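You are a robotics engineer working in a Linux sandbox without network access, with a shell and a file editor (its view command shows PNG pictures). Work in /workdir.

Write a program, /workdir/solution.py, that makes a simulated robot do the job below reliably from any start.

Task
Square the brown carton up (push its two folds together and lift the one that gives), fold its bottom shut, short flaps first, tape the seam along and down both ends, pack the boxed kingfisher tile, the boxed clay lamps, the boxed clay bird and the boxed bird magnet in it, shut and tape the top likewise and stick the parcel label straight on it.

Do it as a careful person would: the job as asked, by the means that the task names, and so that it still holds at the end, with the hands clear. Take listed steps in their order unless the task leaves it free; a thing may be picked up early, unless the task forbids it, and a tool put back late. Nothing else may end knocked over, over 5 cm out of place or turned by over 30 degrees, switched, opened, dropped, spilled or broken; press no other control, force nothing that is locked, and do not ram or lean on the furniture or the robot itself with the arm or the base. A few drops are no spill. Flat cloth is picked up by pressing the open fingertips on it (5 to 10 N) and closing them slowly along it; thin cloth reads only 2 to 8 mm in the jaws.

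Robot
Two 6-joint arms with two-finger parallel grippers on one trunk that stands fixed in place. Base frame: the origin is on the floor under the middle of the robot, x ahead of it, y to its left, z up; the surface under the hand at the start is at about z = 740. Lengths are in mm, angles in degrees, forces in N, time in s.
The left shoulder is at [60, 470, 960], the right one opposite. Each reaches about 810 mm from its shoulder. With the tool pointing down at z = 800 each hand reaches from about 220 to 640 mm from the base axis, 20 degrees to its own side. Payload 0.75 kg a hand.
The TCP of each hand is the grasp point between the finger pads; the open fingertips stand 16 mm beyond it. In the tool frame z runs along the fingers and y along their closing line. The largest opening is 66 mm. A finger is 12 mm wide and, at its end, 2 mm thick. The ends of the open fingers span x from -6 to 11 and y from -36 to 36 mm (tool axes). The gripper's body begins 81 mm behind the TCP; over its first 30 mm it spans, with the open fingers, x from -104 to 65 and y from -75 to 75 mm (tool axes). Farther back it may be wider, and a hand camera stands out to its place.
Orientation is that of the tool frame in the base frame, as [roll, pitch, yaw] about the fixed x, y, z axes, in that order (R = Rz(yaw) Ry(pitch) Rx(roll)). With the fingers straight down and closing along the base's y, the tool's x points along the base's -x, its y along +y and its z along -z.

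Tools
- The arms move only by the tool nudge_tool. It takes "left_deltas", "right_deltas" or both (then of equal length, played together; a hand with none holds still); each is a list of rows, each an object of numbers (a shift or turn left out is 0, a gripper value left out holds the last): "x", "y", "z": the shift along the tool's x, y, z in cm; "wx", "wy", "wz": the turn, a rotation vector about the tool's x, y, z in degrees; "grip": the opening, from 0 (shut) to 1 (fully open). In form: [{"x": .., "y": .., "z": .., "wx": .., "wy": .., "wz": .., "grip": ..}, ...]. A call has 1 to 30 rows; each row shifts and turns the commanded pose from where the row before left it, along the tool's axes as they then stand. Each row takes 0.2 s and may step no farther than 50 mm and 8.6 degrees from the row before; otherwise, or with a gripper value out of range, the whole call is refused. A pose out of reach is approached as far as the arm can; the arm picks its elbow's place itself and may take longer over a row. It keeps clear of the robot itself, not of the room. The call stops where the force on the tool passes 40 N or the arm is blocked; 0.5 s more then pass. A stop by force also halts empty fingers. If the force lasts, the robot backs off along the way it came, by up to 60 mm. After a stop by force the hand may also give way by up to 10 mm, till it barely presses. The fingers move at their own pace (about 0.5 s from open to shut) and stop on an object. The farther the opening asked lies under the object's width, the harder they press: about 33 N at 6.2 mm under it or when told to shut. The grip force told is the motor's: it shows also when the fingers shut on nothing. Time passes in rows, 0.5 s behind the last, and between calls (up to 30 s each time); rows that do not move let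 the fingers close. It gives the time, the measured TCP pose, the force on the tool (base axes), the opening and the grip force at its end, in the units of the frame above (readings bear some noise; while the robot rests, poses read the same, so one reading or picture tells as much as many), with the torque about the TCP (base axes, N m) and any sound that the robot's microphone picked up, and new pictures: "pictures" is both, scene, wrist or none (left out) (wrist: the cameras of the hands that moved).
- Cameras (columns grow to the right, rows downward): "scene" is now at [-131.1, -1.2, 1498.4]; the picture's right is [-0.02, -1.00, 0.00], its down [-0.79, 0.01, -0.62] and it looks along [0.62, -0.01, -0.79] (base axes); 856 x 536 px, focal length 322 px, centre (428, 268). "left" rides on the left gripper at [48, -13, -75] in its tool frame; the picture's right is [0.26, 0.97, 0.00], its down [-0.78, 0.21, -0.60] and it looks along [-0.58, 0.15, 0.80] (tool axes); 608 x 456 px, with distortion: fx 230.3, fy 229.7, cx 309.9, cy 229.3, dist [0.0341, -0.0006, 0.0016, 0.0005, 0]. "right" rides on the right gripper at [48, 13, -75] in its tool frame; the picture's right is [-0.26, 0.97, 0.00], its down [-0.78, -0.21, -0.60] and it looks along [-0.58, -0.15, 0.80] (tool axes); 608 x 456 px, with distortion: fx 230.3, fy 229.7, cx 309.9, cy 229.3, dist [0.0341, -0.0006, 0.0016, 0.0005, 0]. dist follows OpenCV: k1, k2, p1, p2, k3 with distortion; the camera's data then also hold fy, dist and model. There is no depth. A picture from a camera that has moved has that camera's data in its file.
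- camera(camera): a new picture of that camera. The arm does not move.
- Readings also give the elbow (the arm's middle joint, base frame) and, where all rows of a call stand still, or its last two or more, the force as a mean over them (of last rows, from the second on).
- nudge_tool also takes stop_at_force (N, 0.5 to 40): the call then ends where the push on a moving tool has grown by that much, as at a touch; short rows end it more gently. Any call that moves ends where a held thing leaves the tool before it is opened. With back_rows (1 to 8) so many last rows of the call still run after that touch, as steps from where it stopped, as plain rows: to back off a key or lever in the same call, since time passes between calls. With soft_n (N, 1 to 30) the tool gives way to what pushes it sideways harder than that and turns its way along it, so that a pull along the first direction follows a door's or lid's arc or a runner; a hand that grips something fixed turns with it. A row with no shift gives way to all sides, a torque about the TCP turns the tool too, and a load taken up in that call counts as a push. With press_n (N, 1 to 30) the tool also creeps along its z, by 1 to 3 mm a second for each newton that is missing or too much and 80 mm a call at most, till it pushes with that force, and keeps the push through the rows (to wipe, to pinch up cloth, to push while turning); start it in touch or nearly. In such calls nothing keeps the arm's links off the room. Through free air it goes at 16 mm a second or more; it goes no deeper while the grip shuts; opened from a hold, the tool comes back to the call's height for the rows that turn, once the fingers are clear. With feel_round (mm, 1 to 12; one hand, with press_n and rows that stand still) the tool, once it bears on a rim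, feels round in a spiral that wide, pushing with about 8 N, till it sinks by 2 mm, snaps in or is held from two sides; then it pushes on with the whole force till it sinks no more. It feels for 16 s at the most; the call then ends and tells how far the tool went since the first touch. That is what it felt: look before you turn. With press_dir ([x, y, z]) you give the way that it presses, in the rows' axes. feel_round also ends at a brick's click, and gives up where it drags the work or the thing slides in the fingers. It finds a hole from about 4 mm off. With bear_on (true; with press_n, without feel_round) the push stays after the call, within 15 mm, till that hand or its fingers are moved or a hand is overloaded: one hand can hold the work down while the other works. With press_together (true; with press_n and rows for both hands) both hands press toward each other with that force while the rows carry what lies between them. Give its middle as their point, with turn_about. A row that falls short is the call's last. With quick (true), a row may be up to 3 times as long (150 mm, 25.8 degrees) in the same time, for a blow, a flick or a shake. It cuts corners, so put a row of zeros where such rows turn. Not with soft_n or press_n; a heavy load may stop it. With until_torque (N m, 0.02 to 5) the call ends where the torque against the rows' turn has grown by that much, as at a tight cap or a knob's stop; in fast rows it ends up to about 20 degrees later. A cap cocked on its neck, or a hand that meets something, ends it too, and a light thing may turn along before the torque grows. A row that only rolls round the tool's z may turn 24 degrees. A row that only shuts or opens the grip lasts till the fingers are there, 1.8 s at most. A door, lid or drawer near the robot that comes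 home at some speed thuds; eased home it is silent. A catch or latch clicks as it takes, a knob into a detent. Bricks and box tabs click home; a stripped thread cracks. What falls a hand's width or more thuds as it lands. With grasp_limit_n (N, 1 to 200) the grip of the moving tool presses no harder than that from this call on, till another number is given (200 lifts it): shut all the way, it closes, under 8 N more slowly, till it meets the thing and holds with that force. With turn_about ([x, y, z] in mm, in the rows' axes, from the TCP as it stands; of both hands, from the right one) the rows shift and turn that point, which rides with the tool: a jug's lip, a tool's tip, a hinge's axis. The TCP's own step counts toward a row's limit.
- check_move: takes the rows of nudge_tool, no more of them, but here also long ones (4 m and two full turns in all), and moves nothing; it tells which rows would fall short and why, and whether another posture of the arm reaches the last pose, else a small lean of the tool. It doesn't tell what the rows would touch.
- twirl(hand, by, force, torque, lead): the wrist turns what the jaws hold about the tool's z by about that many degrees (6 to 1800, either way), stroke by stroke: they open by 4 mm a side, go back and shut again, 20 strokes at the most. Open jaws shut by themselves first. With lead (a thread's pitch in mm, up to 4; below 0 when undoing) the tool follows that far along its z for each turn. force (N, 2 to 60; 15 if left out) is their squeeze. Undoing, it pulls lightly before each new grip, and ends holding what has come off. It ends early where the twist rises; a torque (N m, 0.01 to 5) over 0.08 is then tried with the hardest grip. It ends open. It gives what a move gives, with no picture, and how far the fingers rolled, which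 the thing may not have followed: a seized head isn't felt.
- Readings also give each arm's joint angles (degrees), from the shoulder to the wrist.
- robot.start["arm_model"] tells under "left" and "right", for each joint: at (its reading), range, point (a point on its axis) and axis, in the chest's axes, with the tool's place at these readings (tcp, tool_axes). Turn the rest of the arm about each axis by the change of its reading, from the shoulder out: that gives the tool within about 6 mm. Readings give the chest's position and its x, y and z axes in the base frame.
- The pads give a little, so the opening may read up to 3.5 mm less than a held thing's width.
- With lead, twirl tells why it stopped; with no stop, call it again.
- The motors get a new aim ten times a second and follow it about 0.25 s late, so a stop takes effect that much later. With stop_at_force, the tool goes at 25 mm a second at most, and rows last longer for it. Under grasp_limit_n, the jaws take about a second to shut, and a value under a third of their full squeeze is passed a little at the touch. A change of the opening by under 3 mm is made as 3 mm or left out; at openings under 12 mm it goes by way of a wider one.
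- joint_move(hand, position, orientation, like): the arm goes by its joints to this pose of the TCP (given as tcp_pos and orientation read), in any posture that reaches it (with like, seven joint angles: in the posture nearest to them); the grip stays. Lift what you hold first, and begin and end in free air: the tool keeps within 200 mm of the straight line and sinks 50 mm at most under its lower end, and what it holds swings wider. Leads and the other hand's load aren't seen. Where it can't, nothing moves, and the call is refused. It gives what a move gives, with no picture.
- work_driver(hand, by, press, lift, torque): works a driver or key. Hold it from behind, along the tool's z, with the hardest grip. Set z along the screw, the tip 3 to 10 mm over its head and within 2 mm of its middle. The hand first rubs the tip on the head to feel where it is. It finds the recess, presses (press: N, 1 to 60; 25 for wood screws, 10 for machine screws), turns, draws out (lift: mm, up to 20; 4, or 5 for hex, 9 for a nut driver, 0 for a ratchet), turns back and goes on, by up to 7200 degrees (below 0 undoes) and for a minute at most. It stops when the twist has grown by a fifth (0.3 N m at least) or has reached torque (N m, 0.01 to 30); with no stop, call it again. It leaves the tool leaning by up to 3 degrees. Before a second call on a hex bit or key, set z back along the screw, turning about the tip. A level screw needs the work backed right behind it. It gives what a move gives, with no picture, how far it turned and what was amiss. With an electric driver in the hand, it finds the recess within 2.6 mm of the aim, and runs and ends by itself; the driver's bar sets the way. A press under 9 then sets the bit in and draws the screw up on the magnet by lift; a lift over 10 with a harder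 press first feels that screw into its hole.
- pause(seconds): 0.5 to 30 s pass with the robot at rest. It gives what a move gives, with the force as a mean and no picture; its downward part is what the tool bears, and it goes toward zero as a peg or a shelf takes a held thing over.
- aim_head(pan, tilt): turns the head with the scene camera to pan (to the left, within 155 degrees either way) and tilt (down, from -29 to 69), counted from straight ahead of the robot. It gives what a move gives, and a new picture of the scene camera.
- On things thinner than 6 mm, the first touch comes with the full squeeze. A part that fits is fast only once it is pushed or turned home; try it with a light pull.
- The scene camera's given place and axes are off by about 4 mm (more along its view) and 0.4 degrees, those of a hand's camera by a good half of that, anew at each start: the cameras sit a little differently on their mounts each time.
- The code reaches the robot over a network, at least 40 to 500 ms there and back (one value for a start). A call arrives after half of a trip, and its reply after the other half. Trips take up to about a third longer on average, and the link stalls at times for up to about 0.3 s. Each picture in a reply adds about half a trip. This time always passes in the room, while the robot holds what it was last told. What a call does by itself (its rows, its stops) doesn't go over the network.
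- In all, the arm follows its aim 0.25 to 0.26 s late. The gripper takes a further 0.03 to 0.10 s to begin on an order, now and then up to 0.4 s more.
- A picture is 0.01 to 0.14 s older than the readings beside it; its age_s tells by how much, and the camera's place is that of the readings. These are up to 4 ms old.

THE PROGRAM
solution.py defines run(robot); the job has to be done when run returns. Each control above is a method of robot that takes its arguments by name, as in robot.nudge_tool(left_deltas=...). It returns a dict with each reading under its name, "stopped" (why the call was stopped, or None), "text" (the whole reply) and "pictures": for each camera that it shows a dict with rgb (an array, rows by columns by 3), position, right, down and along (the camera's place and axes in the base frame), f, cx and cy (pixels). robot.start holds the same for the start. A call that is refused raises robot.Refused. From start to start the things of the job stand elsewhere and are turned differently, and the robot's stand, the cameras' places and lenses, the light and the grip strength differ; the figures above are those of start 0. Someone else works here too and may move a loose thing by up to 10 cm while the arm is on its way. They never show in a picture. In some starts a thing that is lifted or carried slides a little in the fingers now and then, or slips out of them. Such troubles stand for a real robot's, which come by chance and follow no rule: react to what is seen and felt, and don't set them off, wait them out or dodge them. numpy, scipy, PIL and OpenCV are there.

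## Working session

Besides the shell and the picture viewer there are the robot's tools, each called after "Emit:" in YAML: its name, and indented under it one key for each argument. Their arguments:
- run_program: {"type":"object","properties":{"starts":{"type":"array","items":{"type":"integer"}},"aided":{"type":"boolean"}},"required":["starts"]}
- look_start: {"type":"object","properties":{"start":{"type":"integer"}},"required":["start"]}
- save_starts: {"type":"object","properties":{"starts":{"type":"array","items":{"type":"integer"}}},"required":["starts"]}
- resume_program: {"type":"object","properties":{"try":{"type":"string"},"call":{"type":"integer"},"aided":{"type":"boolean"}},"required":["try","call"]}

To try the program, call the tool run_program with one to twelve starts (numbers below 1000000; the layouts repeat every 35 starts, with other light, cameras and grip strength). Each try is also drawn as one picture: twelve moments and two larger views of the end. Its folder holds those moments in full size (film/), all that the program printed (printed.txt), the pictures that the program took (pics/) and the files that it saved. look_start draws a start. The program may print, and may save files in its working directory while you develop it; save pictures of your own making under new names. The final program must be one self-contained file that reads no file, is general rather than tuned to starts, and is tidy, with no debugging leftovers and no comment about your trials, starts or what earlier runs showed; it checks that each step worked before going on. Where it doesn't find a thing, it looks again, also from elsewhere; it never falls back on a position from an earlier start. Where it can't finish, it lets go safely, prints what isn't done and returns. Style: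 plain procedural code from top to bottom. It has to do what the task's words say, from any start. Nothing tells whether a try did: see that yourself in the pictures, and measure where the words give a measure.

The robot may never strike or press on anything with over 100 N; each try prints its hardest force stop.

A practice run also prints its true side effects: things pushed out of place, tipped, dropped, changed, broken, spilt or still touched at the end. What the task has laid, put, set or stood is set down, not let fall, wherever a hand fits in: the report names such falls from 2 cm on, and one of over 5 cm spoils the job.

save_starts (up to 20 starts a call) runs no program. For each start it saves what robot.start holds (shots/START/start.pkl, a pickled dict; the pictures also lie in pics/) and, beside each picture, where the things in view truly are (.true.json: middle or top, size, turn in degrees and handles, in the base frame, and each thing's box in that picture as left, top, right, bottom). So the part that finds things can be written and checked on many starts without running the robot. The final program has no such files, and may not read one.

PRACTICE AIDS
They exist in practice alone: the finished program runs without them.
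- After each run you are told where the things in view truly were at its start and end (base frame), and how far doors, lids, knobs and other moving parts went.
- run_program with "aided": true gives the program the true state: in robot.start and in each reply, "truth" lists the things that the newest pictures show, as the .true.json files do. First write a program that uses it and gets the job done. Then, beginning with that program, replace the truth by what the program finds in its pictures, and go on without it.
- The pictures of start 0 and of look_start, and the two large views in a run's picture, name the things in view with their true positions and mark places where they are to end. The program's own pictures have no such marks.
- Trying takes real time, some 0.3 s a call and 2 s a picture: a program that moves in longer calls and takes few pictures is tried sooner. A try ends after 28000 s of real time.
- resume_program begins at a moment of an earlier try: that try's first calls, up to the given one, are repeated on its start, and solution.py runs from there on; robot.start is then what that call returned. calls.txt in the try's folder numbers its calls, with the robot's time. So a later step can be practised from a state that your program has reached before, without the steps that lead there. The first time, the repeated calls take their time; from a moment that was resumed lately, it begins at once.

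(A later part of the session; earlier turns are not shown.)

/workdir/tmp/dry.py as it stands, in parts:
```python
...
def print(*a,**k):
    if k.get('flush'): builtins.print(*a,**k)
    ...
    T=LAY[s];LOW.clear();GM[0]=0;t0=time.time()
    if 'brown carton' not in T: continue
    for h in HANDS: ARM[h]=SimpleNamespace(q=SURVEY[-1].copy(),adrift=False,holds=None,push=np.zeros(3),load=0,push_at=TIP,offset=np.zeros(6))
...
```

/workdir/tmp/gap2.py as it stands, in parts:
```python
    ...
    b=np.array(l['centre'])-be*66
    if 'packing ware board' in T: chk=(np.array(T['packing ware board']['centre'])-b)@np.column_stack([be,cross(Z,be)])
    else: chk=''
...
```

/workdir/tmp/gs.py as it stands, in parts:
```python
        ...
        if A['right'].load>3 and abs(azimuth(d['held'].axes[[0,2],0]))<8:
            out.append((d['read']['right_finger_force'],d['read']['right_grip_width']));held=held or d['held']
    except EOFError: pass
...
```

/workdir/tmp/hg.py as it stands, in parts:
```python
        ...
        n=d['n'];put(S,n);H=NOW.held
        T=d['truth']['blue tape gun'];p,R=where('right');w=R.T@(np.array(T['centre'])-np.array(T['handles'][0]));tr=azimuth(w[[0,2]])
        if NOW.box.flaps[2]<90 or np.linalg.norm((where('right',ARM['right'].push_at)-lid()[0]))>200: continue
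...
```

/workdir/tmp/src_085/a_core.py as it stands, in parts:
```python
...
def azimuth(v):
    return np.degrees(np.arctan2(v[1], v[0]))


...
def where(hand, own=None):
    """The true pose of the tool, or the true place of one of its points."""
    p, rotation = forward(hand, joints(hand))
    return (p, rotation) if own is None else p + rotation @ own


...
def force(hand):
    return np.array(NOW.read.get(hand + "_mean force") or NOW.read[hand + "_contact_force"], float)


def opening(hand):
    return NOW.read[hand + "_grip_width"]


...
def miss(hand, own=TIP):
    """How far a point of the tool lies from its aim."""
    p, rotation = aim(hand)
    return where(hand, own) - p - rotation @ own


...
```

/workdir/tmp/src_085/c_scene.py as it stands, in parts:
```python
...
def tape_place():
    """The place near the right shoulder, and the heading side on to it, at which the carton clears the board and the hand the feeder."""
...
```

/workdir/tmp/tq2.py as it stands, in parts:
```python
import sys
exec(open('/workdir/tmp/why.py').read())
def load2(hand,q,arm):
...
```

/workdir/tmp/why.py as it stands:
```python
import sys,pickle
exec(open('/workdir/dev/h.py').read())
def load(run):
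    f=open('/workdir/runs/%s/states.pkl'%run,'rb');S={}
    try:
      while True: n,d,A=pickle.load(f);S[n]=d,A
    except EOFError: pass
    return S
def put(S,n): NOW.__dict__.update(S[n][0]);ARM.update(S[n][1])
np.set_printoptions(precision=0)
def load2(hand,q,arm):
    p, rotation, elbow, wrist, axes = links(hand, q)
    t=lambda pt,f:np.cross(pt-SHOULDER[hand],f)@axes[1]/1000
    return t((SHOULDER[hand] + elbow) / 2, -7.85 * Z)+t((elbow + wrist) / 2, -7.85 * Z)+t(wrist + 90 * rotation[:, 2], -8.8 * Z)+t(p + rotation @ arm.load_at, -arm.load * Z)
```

View /workdir/tmp/a.png

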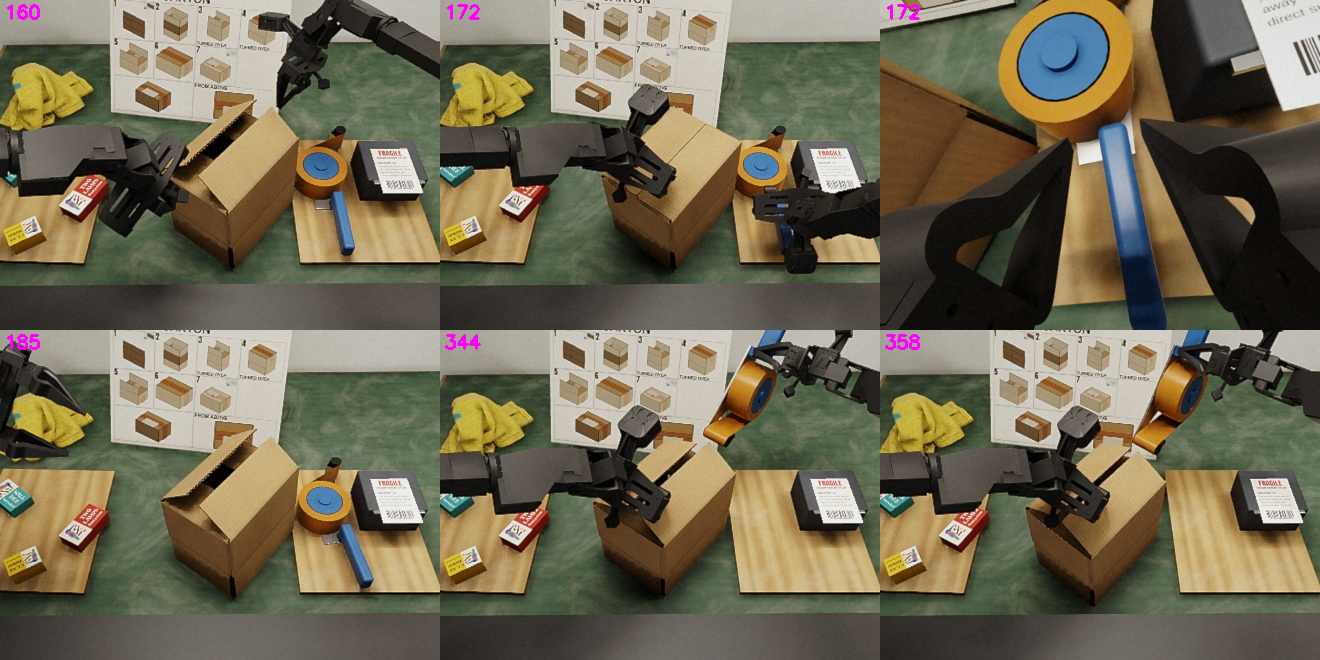

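```bash
cd /workdir; python - <<'E'
exec(open('tmp/why.py').read())
S=load('085_start94')
for n in list(range(168,183))+[196,197,198,204,205,206,224,225,314,315]:
    if n in S:
        put(S,n);g=NOW.T['blue tape gun'];print(n,'L miss',miss('left').round(),'F',force('left').round(),ARM['left'].adrift,'| R',where('right')[0].round(),force('right').round(),'g',opening('right'),'ff',NOW.read['right_finger_force'],np.array(g['centre']).round() if g['n']==n else '',g['tilt'] if g['n']==n else '')
put(S,156);print(NOW.board[0],azimuth(NOW.board[1][:,0]),tape_place(),NOW.T['packing ware board'],NOW.T['brown carton'])
E
```

```text
168 L miss [-6. -3.  7.] F [-6.  4. 26.] False | R [ 507. -124.  945.] [-1. -1. -0.] g 0.0 ff 15.0  
169 L miss [-6. -3.  7.] F [-5.  2. 24.] False | R [ 367. -243.  890.] [ 2.  3. -2.] g 42.5 ff 0.0 [ 416. -226.  781.] 0
170 L miss [-6. -3.  7.] F [-5.  2. 24.] False | R [ 366. -241.  826.] [1. 0. 2.] g 42.5 ff 0.1 [ 416. -226.  781.] 0
171 L miss [-6. -3.  7.] F [-5.  2. 24.] False | R [ 366. -241.  826.] [1. 0. 2.] g 42.5 ff 0.1 [ 416. -226.  781.] 0
172 L miss [-6. -3.  7.] F [-5.  2. 24.] False | R [ 366. -241.  826.] [1. 0. 2.] g 42.5 ff 0.1 [ 416. -226.  781.] 0
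173 L miss [-6. -3.  7.] F [-5.  2. 24.] False | R [ 375. -243.  770.] [-2. -2.  3.] g 42.5 ff 0.0 [ 416. -226.  781.] 0
174 L miss [-6. -3.  7.] F [-4.  1. 25.] False | R [ 379. -244.  771.] [-0. -0. -3.] g 42.5 ff 0.1 [ 416. -226.  781.] 0
175 L miss [-6. -3.  7.] F [-6.  2. 24.] False | R [ 378. -243.  772.] [-0.  0. -3.] g 42.5 ff 0.0 [ 416. -226.  781.] 0
176 L miss [-6. -3.  7.] F [-5.  2. 24.] False | R [ 379. -243.  773.] [-0. -0. -1.] g 22.0 ff 20.6 [ 416. -224.  781.] 0
177 L miss [-6. -3.  8.] F [-5.  2. 23.] False | R [ 378. -240.  845.] [ 1.  1. -3.] g 0.0 ff 15.7 [ 406. -237.  781.] 0
178 L miss [-6. -3.  8.] F [-2.  3.  5.] False | R [ 378. -240.  845.] [-0. -1. -0.] g 0.0 ff 16.4 [ 406. -237.  781.] 0
179 L miss [-7. -0. 33.] F [-0.  0. -3.] False | R [ 378. -240.  845.] [-0. -0. -0.] g 0.0 ff 16.2 [ 406. -237.  781.] 0
180 L miss [-7. -1. 35.] F [ 0. -1. -3.] False | R [ 349. -240.  955.] [ 1.  0. -3.] g 0.0 ff 15.9 [ 406. -237.  781.] 0
181 L miss [-8. -1. 35.] F [ 1. -2. -1.] False | R [ 348. -240.  954.] [-0. -1. -2.] g 0.0 ff 15.8 [ 406. -237.  781.] 0
182 L miss [-7.  4. 22.] F [ 4. -2.  1.] False | R [ 331. -400. 1088.] [ 1.  1. -3.] g 65.9 ff 0.0 [ 406. -237.  781.] 0
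196 L miss [-3. -5. 24.] F [-0. -0.  7.] False | R [ 329. -326. 1089.] [1. 0. 0.] g 65.9 ff 0.1  
197 L miss [-3. -4. 23.] F [ 0. -0.  7.] False | R [ 361. -260.  892.] [0. 0. 2.] g 42.1 ff 0.2 [ 406. -237.  781.] 0
198 L miss [-3. -4. 23.] F [ 0. -0.  7.] False | R [ 361. -259.  827.] [1. 1. 2.] g 42.1 ff 0.0 [ 406. -237.  781.] 0
204 L miss [-3. -4. 22.] F [-2.  2.  1.] False | R [ 373. -260.  845.] [-0.  1. -1.] g 0.0 ff 15.8 [ 401. -241.  781.] 0
205 L miss [-3. -4. 22.] F [-1.  2.  2.] False | R [ 373. -260.  845.] [-1. -0. -1.] g 0.0 ff 16.0 [ 401. -241.  781.] 0
206 L miss [-9.  1. 48.] F [ 1. -0. -3.] False | R [ 373. -260.  845.] [-0. -0. -0.] g 0.0 ff 16.5 [ 401. -241.  781.] 0
224 L miss [-4. -7. 33.] F [ 1. -0.  5.] False | R [ 357. -266.  892.] [0. 0. 2.] g 41.8 ff 0.0 [ 401. -241.  781.] 0
225 L miss [-4. -7. 33.] F [ 1. -1.  5.] False | R [ 356. -264.  827.] [1. 1. 2.] g 41.8 ff 0.1 [ 401. -241.  781.] 0
314 L miss [-3. -5. 33.] F [0. 0. 4.] False | R [ 510. -125.  949.] [-2. -1. -0.] g 0.0 ff 15.6  
315 L miss [-3. -6. 32.] F [-1.  1.  3.] False | R [ 368. -243.  891.] [ 3.  3. -2.] g 42.5 ff 0.1 [ 413. -227.  781.] 0
[ 424. -158.  827.] 0.11483789209307815 (array([386., -22.]), np.float64(-38.54257927102927)) {'name': 'packing ware board', 'centre': [417.0, -292.0, 746.0], 'size': [270.0, 320.0, 12.0], 'yaw': -90.0, 'tilt': 0, 'foot_top_z': [740.0, 752.0], 'n': 116} {'name': 'brown carton', 'centre': [333.0, -85.0, 878.0], 'size': [210.0, 101.0, 4.0], 'yaw': -39.0, 'tilt': 94, 'foot_top_z': [828.0, 929.0], 'n': 156}
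```

```bash
cd /workdir && wc -l src/*.py && ls runs | tail -12
```

```text
   495 src/a_core.py
   168 src/b_camera.py
   141 src/c_scene.py
   133 src/d1_match.py
   359 src/d2_find.py
   916 src/e_steps.py
   107 src/f_run.py
  2319 total
081_start94
082_start94
083_start94
084_start94
085_start100
085_start102
085_start103
085_start107
085_start115
085_start121
085_start126
085_start94
```

```bash
cd /workdir && cat src/a_core.py
```

```text
"""Square up a flat carton, tape its bottom, pack four boxed goods, tape its top and label it.

Lengths are in mm, angles in degrees, forces in N. A pose is (position, rotation matrix).
"""
import itertools
from types import SimpleNamespace

import cv2
import numpy as np
import scipy.sparse as sparse
from scipy.optimize import least_squares, minimize
from scipy.sparse.csgraph import connected_components
from scipy.spatial.transform import Rotation

X, Y, Z = np.eye(3)
HANDS = ("left", "right")
TABLE = 740.0
TIP = np.array([0, 0, 16.0])  # between the fingertips, tool axes
NOW = SimpleNamespace()       # the robot, its newest readings and what is known of the scene
ARM = {}                      # per hand: calibration, aim and command


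class Failed(Exception):
    """A step did not work."""


class OutOfReach(Failed):
    """An arm cannot follow a route."""


# ---------------------------------------------------------------- geometry

def unit(v):
    v = np.asarray(v, float)
    return v / np.linalg.norm(v)


def cross(a, b):
    return np.array([a[1] * b[2] - a[2] * b[1], a[2] * b[0] - a[0] * b[2], a[0] * b[1] - a[1] * b[0]])


def sin(a):
    return np.sin(np.radians(a))


def cos(a):
    return np.cos(np.radians(a))


def wrap(a, period=360):
    return (a + period / 2) % period - period / 2


def azimuth(v):
    return np.degrees(np.arctan2(v[1], v[0]))


def rot_y(a):
    c, s = cos(a), sin(a)
    return np.array([[c, 0, s], [0, 1, 0], [-s, 0, c]])


def rot_z(a):
    c, s = cos(a), sin(a)
    return np.array([[c, -s, 0], [s, c, 0], [0, 0, 1]])


def turn(vector):
    return Rotation.from_rotvec(vector, degrees=True).as_matrix()


def turn_of(matrix):
    return Rotation.from_matrix(matrix).as_rotvec(degrees=True)


def tool(along, x=None, y=None):
    """The tool's rotation with its fingers along a direction and its x or y near another."""
    z = unit(along)
    y = cross(z, x) if y is None else np.asarray(y, float)
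    y = unit(y - z * (y @ z))
    return np.column_stack([cross(y, z), y, z])


def leaning(toward, tilt, roll=0):
    """The tool's rotation with its fingers down and its body leaning by `tilt` toward a level direction."""
    return tool(-toward * sin(tilt) - Z * cos(tilt), x=toward * cos(tilt) - Z * sin(tilt)) @ rot_z(roll)


def at(point, rotation, own=TIP):
    """The pose that brings the tool's point `own` to `point`."""
    return np.asarray(point, float) - rotation @ own, rotation


# ---------------------------------------------------------------- the arms

SHOULDER = {"left": np.array([60.0, 470, 960]), "right": np.array([60.0, -470, 960])}
MIRROR = {"left": -1, "right": 1}
UPPER_ARM, ELBOW_SET, FOREARM, WRIST_TO_TCP = 305.85, 11.23, 300.0, 199.7
JOINT_LOW = np.array([-175, -104, 18, -175, -105, -175.0])
JOINT_HIGH = np.array([175, 70, 178, 175, 126, 175.0])
FRICTION = np.array([0.12, 0.5, 0.1, 0.13, 0.12, 0.15])  # lag of each joint, degrees
FRICTION_PER_LOAD = 0.075                                # further lag per N m
SAG = np.array([0, 0.17, 0.09, 0.5, 0.25, 0])            # degrees per N m of the arm's weight
GIVE = np.array([0.35, 0.235, 0.155, 0.85, 0.45, 1.5])   # degrees per N m of outer load
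PLATFORM = (175.0, 833.0)                                # its front edge and its top
BODY = np.array([[-5, y, -95, 30] for y in (-55, 0, 55)]  # balls that cover the hand: x, y, z, radius
                + [[-88, 0, -122, 32], [52, 0, -87, 24], [0, 0, -150, 40], [0, 0, -200, 45]], float)


def links(hand, q):
    """TCP pose, elbow, wrist centre and joint axes for joint angles q."""
    s = MIRROR[hand]
    base = rot_z(s * q[0])
    elbow = SHOULDER[hand] + base @ rot_y(q[1] + ELBOW_SET)[:, 2] * UPPER_ARM
    fore = base @ rot_y(q[1] + q[2])
    wrist = elbow + fore[:, 2] * FOREARM
    rolled = fore @ rot_z(s * q[3])
    rotation = rolled @ rot_y(q[4]) @ rot_z(s * q[5])
    axes = np.array([s * Z, base[:, 1], base[:, 1], s * fore[:, 2], rolled[:, 1], s * rotation[:, 2]])
    return wrist + rotation[:, 2] * WRIST_TO_TCP, rotation, elbow, wrist, axes


def forward(hand, q):
    return links(hand, q)[:2]


def inverse(hand, pose):
    """Both wrist postures that reach the pose; none if it is too far."""
    s = MIRROR[hand]
    w = pose[0] - pose[1][:, 2] * WRIST_TO_TCP - SHOULDER[hand]
    c = (w @ w - UPPER_ARM ** 2 - FOREARM ** 2) / (2 * UPPER_ARM * FOREARM)
    if abs(c) > 1:
        return []
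    bend = np.degrees(np.arccos(c))
    lean = np.degrees(np.arctan2(np.hypot(w[0], w[1]), w[2]) - np.arctan2(FOREARM * sin(bend), UPPER_ARM + FOREARM * c))
    m = (rot_z(azimuth(w)) @ rot_y(lean + bend)).T @ pose[1]
    q4, q5, q6 = azimuth(m[:, 2]), np.degrees(np.arccos(np.clip(m[2, 2], -1, 1))), azimuth([-m[2, 0], m[2, 1]])
    arm = [s * azimuth(w), lean - ELBOW_SET, bend + ELBOW_SET]
    return [np.array(arm + [s * q4, q5, s * q6]), np.array(arm + [s * wrap(q4 + 180), -q5, s * wrap(q6 + 180)])]


def nearest(hand, pose, near):
    options = [near + wrap(q - near) for q in inverse(hand, pose)]
    return min(options, key=lambda q: np.abs(q - near).sum(), default=None)


def margin(q):
    return -99 if q is None else np.minimum(q - JOINT_LOW, JOINT_HIGH - q).min()


def headroom(hand, q):
    """How far the gripper's body, its cameras and the wrist stay clear of the robot's platform."""
    p, rotation = forward(hand, q)
    points = p + BODY[:, :3] @ rotation.T
    ahead, above = points[:, 0] - PLATFORM[0], points[:, 2] - PLATFORM[1]
    return (np.hypot(np.maximum(ahead, 0), np.maximum(above, 0)) + np.minimum(np.maximum(ahead, above), 0) - BODY[:, 3]).min()


def torques(hand, q, push):
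    """What the arm's own weight asks of each joint, and what its load and a push do, in N m."""
    arm = ARM[hand]
    p, rotation, elbow, wrist, axes = links(hand, q)
    pivots = np.array([SHOULDER[hand], SHOULDER[hand], elbow, wrist, wrist, wrist])

    def torque(point, force):
        return (np.cross(point - pivots, force) * axes).sum(1) / 1000

    weight = (torque((SHOULDER[hand] + elbow) / 2, -7.85 * Z) * (np.arange(6) < 2)
              + torque((elbow + wrist) / 2, -7.85 * Z) * (np.arange(6) < 3)
              + torque(wrist + 90 * rotation[:, 2], -8.8 * Z))
    return weight, torque(p + rotation @ arm.load_at, -arm.load * Z) + torque(p + rotation @ arm.push_at, -push)


def command_for(hand, q, way, push):
    """The pose to ask for so that the soft joints come to q while the tool exerts `push`."""
    arm, (weight, outer) = ARM[hand], torques(hand, q, push)
    lag = way * (FRICTION + FRICTION_PER_LOAD * np.abs(weight + outer))
    return q - arm.offset + lag - SAG * weight - GIVE * outer + arm.trim


def call(name, **arguments):
    try:
        reply = getattr(NOW.robot, name)(**arguments)
    except NOW.robot.Refused as refusal:
        raise Failed("the robot refused a move: " + str(refusal)) from None
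    NOW.read = {key: value for key, value in NOW.read.items() if "mean" not in key}
    NOW.read.update({key: value for key, value in reply.items() if key != "pictures"})
    for hand in HANDS:
        if hand + " hand" in (reply["stopped"] or ""):
            rebase(hand)
    return reply


def joints_read(hand):
    return np.delete(np.array(NOW.read[hand + "_joint angles"], float), 2)


def pose_read(hand):
    rotation = Rotation.from_euler("xyz", NOW.read[hand + "_orientation"], degrees=True).as_matrix()
    return np.array(NOW.read[hand + "_tcp_pos"], float), rotation


def joints(hand):
    """The true joint angles, refined by the finer pose reading."""
    rough = joints_read(hand)
    fine = nearest(hand, pose_read(hand), rough)
    if fine is None or np.abs(fine - rough).max() > 0.5:
        fine = rough
    return fine + ARM[hand].offset


def where(hand, own=None):
    """The true pose of the tool, or the true place of one of its points."""
    p, rotation = forward(hand, joints(hand))
    return (p, rotation) if own is None else p + rotation @ own


def aim(hand):
    return forward(hand, ARM[hand].q)


def shifted(hand, by):
    p, rotation = aim(hand)
    return p + by, rotation


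def force(hand):
    return np.array(NOW.read.get(hand + "_mean force") or NOW.read[hand + "_contact_force"], float)


def opening(hand):
    return NOW.read[hand + "_grip_width"]


def rebase(hand):
    """Take the place where the hand is as its aim and command, as the robot does after a stop."""
    arm = ARM[hand]
    arm.q, arm.command = joints(hand), pose_read(hand)
    arm.way, arm.trim, arm.push, arm.adrift = np.zeros(6), np.zeros(6), np.zeros(3), True


def play(paths, grip=None, push=None, rest=2, **options):
    """Run the hands along equally long lists of joint angles. True unless the robot stopped them."""
    commands = {}
    for hand, path in paths.items():
        arm = ARM[hand]
        before, after = arm.push, np.asarray((push or {}).get(hand, arm.push), float)
        commands[hand] = [arm.command]
        for k, q in enumerate(path):
            step = q - arm.q
            arm.way = np.clip(arm.way + step / 0.1, -1, 1)
            arm.trim = arm.trim * np.exp(-np.abs(step) / 12)
            arm.q, arm.push = q, before + (after - before) * (k + 1) / len(path)
            commands[hand].append(forward(hand, command_for(hand, q, arm.way, arm.push)))
        arm.command = commands[hand][-1]
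    rows = {hand: [] for hand in paths}
    for k in range(len(commands[hand]) - 1):
        steps = {h: (c[k][1].T @ (c[k + 1][0] - c[k][0]), turn_of(c[k][1].T @ c[k + 1][1])) for h, c in commands.items()}
        parts = 1 + int(max(max(np.linalg.norm(s) / 49, np.linalg.norm(w) / 8.5) for s, w in steps.values()))
        for h, (s, w) in steps.items():
            for i in range(parts):
                values = np.r_[turn(w * i / parts).T @ s / parts / 10, w / parts]
                rows[h].append(dict(zip(("x", "y", "z", "wx", "wy", "wz"), map(float, values))))
    for hand in rows:
        rows[hand] += [{} for _ in range(rest)]
        if grip and hand in grip:
            rows[hand][0]["grip"] = float(np.clip(grip[hand] / 66, 0, 1))
    for first in range(0, len(rows[hand]), 30):
        reply = call("nudge_tool", **{h + "_deltas": r[first:first + 30] for h, r in rows.items()}, **options)
        NOW.stop = reply["stopped"] or ("short" if "out of reach" in reply["text"] else None)
        if NOW.stop:
            for h in paths:
                rebase(h)
            return False
    return True


def trace(routes, speed, spin, starts=None):
    """Joint paths that lead the hands together on straight lines through their poses; None if out of reach."""
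    routes = {h: r if isinstance(r, list) else [r] for h, r in routes.items()}
    paths = {h: [starts[h] if starts else ARM[h].q] for h in routes}
    for k in range(max(map(len, routes.values()))):
        legs = {}
        for h, route in routes.items():
            (p, rotation), goal = forward(h, paths[h][-1]), route[min(k, len(route) - 1)]
            legs[h] = p, rotation, goal[0] - p, turn_of(rotation.T @ goal[1])
        count = max(1, int(np.ceil(5 * max(max(np.linalg.norm(s) / speed, np.linalg.norm(w) / spin) for _, _, s, w in legs.values()) - 0.05)))
        for h, (p, rotation, s, w) in legs.items():
            for share in np.arange(1, count + 1) / count:
                q = nearest(h, (p + s * share, rotation @ turn(w * share)), paths[h][-1])
                if margin(q) < min(0, margin(paths[h][0])):
                    return None
                paths[h].append(q)
    return {h: path[1:] for h, path in paths.items()}


def by_hand(left, right):
    return {hand: value for hand, value in zip(HANDS, (left, right)) if value is not None}


def go(left=None, right=None, speed=150, spin=35, **options):
    """Move along straight lines through a pose or a list of poses for each hand."""
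    paths = trace(by_hand(left, right), speed, spin)
    if paths is None:
        raise OutOfReach("a pose is out of reach")
    if not play(paths, **options):
        raise Failed("a move was stopped: " + NOW.stop)


def both(routes, first, last=None, **options):
    """Move both hands to one pose of their routes, or along a stretch of them."""
    go(*[routes[hand][first] if last is None else routes[hand][first:last] for hand in HANDS], **options)


def posture(hand, pose):
    """The joint angles for a pose, with the forearm rolled least; None if out of reach."""
    return min((q for q in inverse(hand, pose) if margin(q) > 2), key=lambda q: abs(q[3]), default=None)


def hand_clearance(pose, width, points):
    """How clear a gripper, with its fingers, cameras and wrist, stays of points."""
    parts = [([-5, 0, -95.5], [30, 75, 14.5]), ([-85, 0, -122], [25, 22, 23]), ([52, 0, -87], [13, 28, 13])]
    parts += [([0, 0, -175], [45 * cos(a), 45 * sin(a), 65]) for a in (20, 45, 70)]
    for near, far in ((0, 8), (8, 18), (18, 30), (30, 44), (44, 61), (61, 97)):
        back = (near + far) / 2
        thick = min(2 + 0.38 * back, 25)
        parts += [([0, side * (width + thick) / 2, 16 - back], [min(6 + 0.29 * back, 27), thick / 2, (far - near) / 2]) for side in (-1, 1)]
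    middles, halves = np.array(parts).transpose(1, 0, 2)
    local = (points - pose[0]) @ pose[1]
    local = local[np.linalg.norm(local + Z * 100, axis=1) < 180]
    return outside(local[:, None], (middles, np.eye(3), halves)).min(initial=40)


def room(hand, poses, clear_of=np.zeros((0, 3))):
    """What is left to joint limits, a straight wrist, the platform and given points on the way through poses; and the first joint angles."""
    found = [(-99, None)]
    for first in inverse(hand, poses[0]):
        path = trace({hand: list(poses)}, 200, 60, {hand: first})
        if path and min(abs(q[4]) for q in path[hand]) < 14:
            path = trace({hand: list(poses)}, 40, 15, {hand: first})
        if path:
            spare = min(min(margin(q), abs(q[4]), headroom(hand, q), hand_clearance(forward(hand, q), 0, clear_of) + 4) for q in path[hand] + [first])
            found.append((spare - abs(first[3]) / 1000, first))
    return max(found, key=lambda item: item[0])


def roomiest(hand, options, route, enough=22, **more):
    """The first option whose route has room enough, else the best one: its route, first joint angles and the option."""
    best = (3, None, None)
    for option in options:
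        spare, first = room(hand, route(option), **more)
        if spare > best[0]:
            best = spare, first, option
        if spare >= enough:
            break
    if best[1] is None:
        raise OutOfReach("a pose is out of reach")
    return route(best[2]), best[1], best[2]


def glide(goals, **options):
    """Move evenly by the joints to the angles given per hand."""
    count = 1
    for hand, q in goals.items():
        poses = [forward(hand, ARM[hand].q + (q - ARM[hand].q) * share) for share in np.linspace(0, 1, 9)]
        for a, b in zip(poses, poses[1:]):
            count = max(count, 8 * np.linalg.norm(a[0] - b[0]) / 44, np.linalg.norm(turn_of(a[1].T @ b[1])))
        count = max(count, np.abs(q - ARM[hand].q).max() / 11)
    shares = np.linspace(0, 1, int(np.ceil(count)) + 1)[1:]
    done = play({h: [ARM[h].q + (q - ARM[h].q) * share for share in shares] for h, q in goals.items()}, **options)
    if not done and NOW.stop != "short":
        raise Failed("a move was stopped: " + NOW.stop)
    for hand, q in goals.items():
        if not done or np.abs(joints(hand) - q).max() > 12:
            anchor(hand, q)


def swing(left=None, right=None, **options):
    """Move by the joints through free air. Rows cannot pass a straight wrist, so a short joint move does."""
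    goals = by_hand(left, right)
    for hand in goals:
        if ARM[hand].adrift:
            anchor(hand, ARM[hand].q)
    straight = {h: ARM[h].q + (q - ARM[h].q) * ARM[h].q[4] / (ARM[h].q[4] - q[4]) for h, q in goals.items() if ARM[h].q[4] * q[4] < 0}
    if straight:
        bend = {hand: np.eye(6)[4] * 13 * np.sign(goals[hand][4]) for hand in straight}
        glide({h: straight[h] - bend[h] if h in straight else (ARM[h].q + q) / 2 for h, q in goals.items()}, **options)
        for hand in straight:
            anchor(hand, straight[hand] + bend[hand])
    glide(goals, **options)


def balls(hand, q, width):
    """Middles and radii of balls that cover fingers, gripper and forearm."""
    p, rotation, elbow, wrist, _ = links(hand, q)
    fingers = [[0, side * (width / 2 + out), z, radius] for side in (-1, 1) for out, z, radius in ((0, 10, 8), (4, -10, 15), (8, -35, 22), (10, -62, 27))]
    own = np.vstack([fingers, BODY])
    forearm = wrist + np.outer(np.linspace(0.2, 1, 5), elbow - wrist)
    return np.vstack([p + own[:, :3] @ rotation.T, forearm]), np.r_[own[:, 3], [45] * 5]


def outside(points, block):
    """How far points lie outside a block given as (middle, axes, half sizes); below zero within it."""
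    over = np.abs((points - block[0]) @ block[1]) - block[2]
    return np.linalg.norm(np.maximum(over, 0), axis=-1) + np.minimum(over.max(-1), 0)


def clearances(postures, blocks):
    """For joint angles of both arms: how clear each is of each block, and how clear they are of each other."""
    (a, a_size), (b, b_size) = [balls(hand, postures[hand], opening(hand)) for hand in HANDS]
    apart = (np.linalg.norm(a[:, None] - b, axis=2) - a_size[:, None] - b_size).min()
    return np.array([apart - 15] + [(outside(p, block) - size).min() for p, size in ((a, a_size), (b, b_size)) for block in blocks])


def rise(*hands, by=80):
    """Stop pushing and draw hands up and back along their fingers, or raise the arms where that is out of reach."""
    for hand in hands:
        ARM[hand].push = ARM[hand].push * 0
        try:
            go(**{hand: shifted(hand, (Z - aim(hand)[1][:, 2] / 2) * by)}, speed=80)
        except Failed:
            play({hand: list(np.linspace(ARM[hand].q, np.maximum(ARM[hand].q - np.eye(6)[1] * by / 7, JOINT_LOW), 7))})


def travel(left=None, right=None, **options):
    """Move to joint angles by a way that keeps clear of the things on the table, raising the arms as need be."""
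    goals, blocks = by_hand(left, right), obstacles()
    start = {hand: ARM[hand].q for hand in HANDS}
    end = {**start, **goals}
    needed = np.minimum(20, np.minimum(clearances(start, blocks), clearances(end, blocks)) - 2)

    def aside(postures, up, out):
        return {h: np.maximum(q - [out, up, 0, 0, 0, 0], JOINT_LOW + 5) if h in goals else q for h, q in postures.items()}

    best = (-np.inf, None)
    detours = [(0, 0), (12, 0), (0, 14), (12, 14), (25, 0), (25, 25), (40, 15)]
    for first, last in sorted(((a, b) for a in detours for b in detours), key=lambda pair: np.sum(pair)):
        stops = [start] + [aside(start, *first)] * any(first) + [aside(end, *last)] * any(last) + [end]
        spare = min((clearances({h: a[h] + (b[h] - a[h]) * share for h in HANDS}, blocks) - needed).min()
                    for a, b in zip(stops, stops[1:])
                    for share in np.linspace(0, 1, 3 + int(max(np.abs(a[h] - b[h]).max() for h in HANDS) / 7)))
        if spare > best[0] + 1:
            best = spare, stops
        if spare >= 0:
            break
    for stop in best[1][1:]:
        swing(*[stop[h] if h in goals else None for h in HANDS], rest=2 if stop is end else 0, **options)


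def miss(hand, own=TIP):
    """How far a point of the tool lies from its aim."""
    p, rotation = aim(hand)
    return where(hand, own) - p - rotation @ own


def settle(*hands, within=1.0, own=TIP, along=1):
    """In free air, trim the commands till the tools are at their aims, or are so along an axis."""
    for _ in range(3):
        off = [h for h in hands if np.linalg.norm(miss(h, own) * along) > within and np.linalg.norm(force(h)) < 13]
        if not off:
            break
        for hand in off:
            arm = ARM[hand]
            rest = np.clip(arm.q - joints(hand), -1.5, 1.5)
            matters = np.abs(rest) > 0.06
            arm.way = np.where(matters, np.sign(rest), arm.way)
            arm.trim = arm.trim + rest * matters * 0.9
        play({h: [ARM[h].q] for h in off}, rest=1)


def jaws(limit=200, **widths):
    """Open or shut the grippers to so many mm, pressing no harder than the limit."""
    rows = {h + "_deltas": [{"grip": float(np.clip(w / 66, 0, 1))}, {}] for h, w in widths.items()}
    call("nudge_tool", grasp_limit_n=limit, **rows)


def anchor(hand, q):
    """Send the arm to joint angles by an absolute command, so that the command is known exactly."""
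    arm = ARM[hand]
    arm.way = np.where(np.abs(q - arm.q) > 0.3, np.sign(q - arm.q), arm.way)
    arm.q, arm.trim, arm.push, arm.adrift = q, np.zeros(6), np.zeros(3), False
    asked = command_for(hand, q, arm.way, arm.push)
    arm.command = forward(hand, asked)
    angles = Rotation.from_matrix(arm.command[1]).as_euler("xyz", degrees=True)
    reply = call("joint_move", hand=hand, position=arm.command[0].tolist(), orientation=angles.tolist(),
                 like=np.insert(asked, 2, 0).tolist())
    if reply["stopped"]:
        rebase(hand)


def wake(robot):
    NOW.robot, NOW.read = robot, {key: value for key, value in robot.start.items() if key != "pictures"}
    for hand in HANDS:
        ARM[hand] = SimpleNamespace(offset=np.zeros(6), holds=None, load=0.0, load_at=np.zeros(3), push_at=TIP)
        rebase(hand)
```

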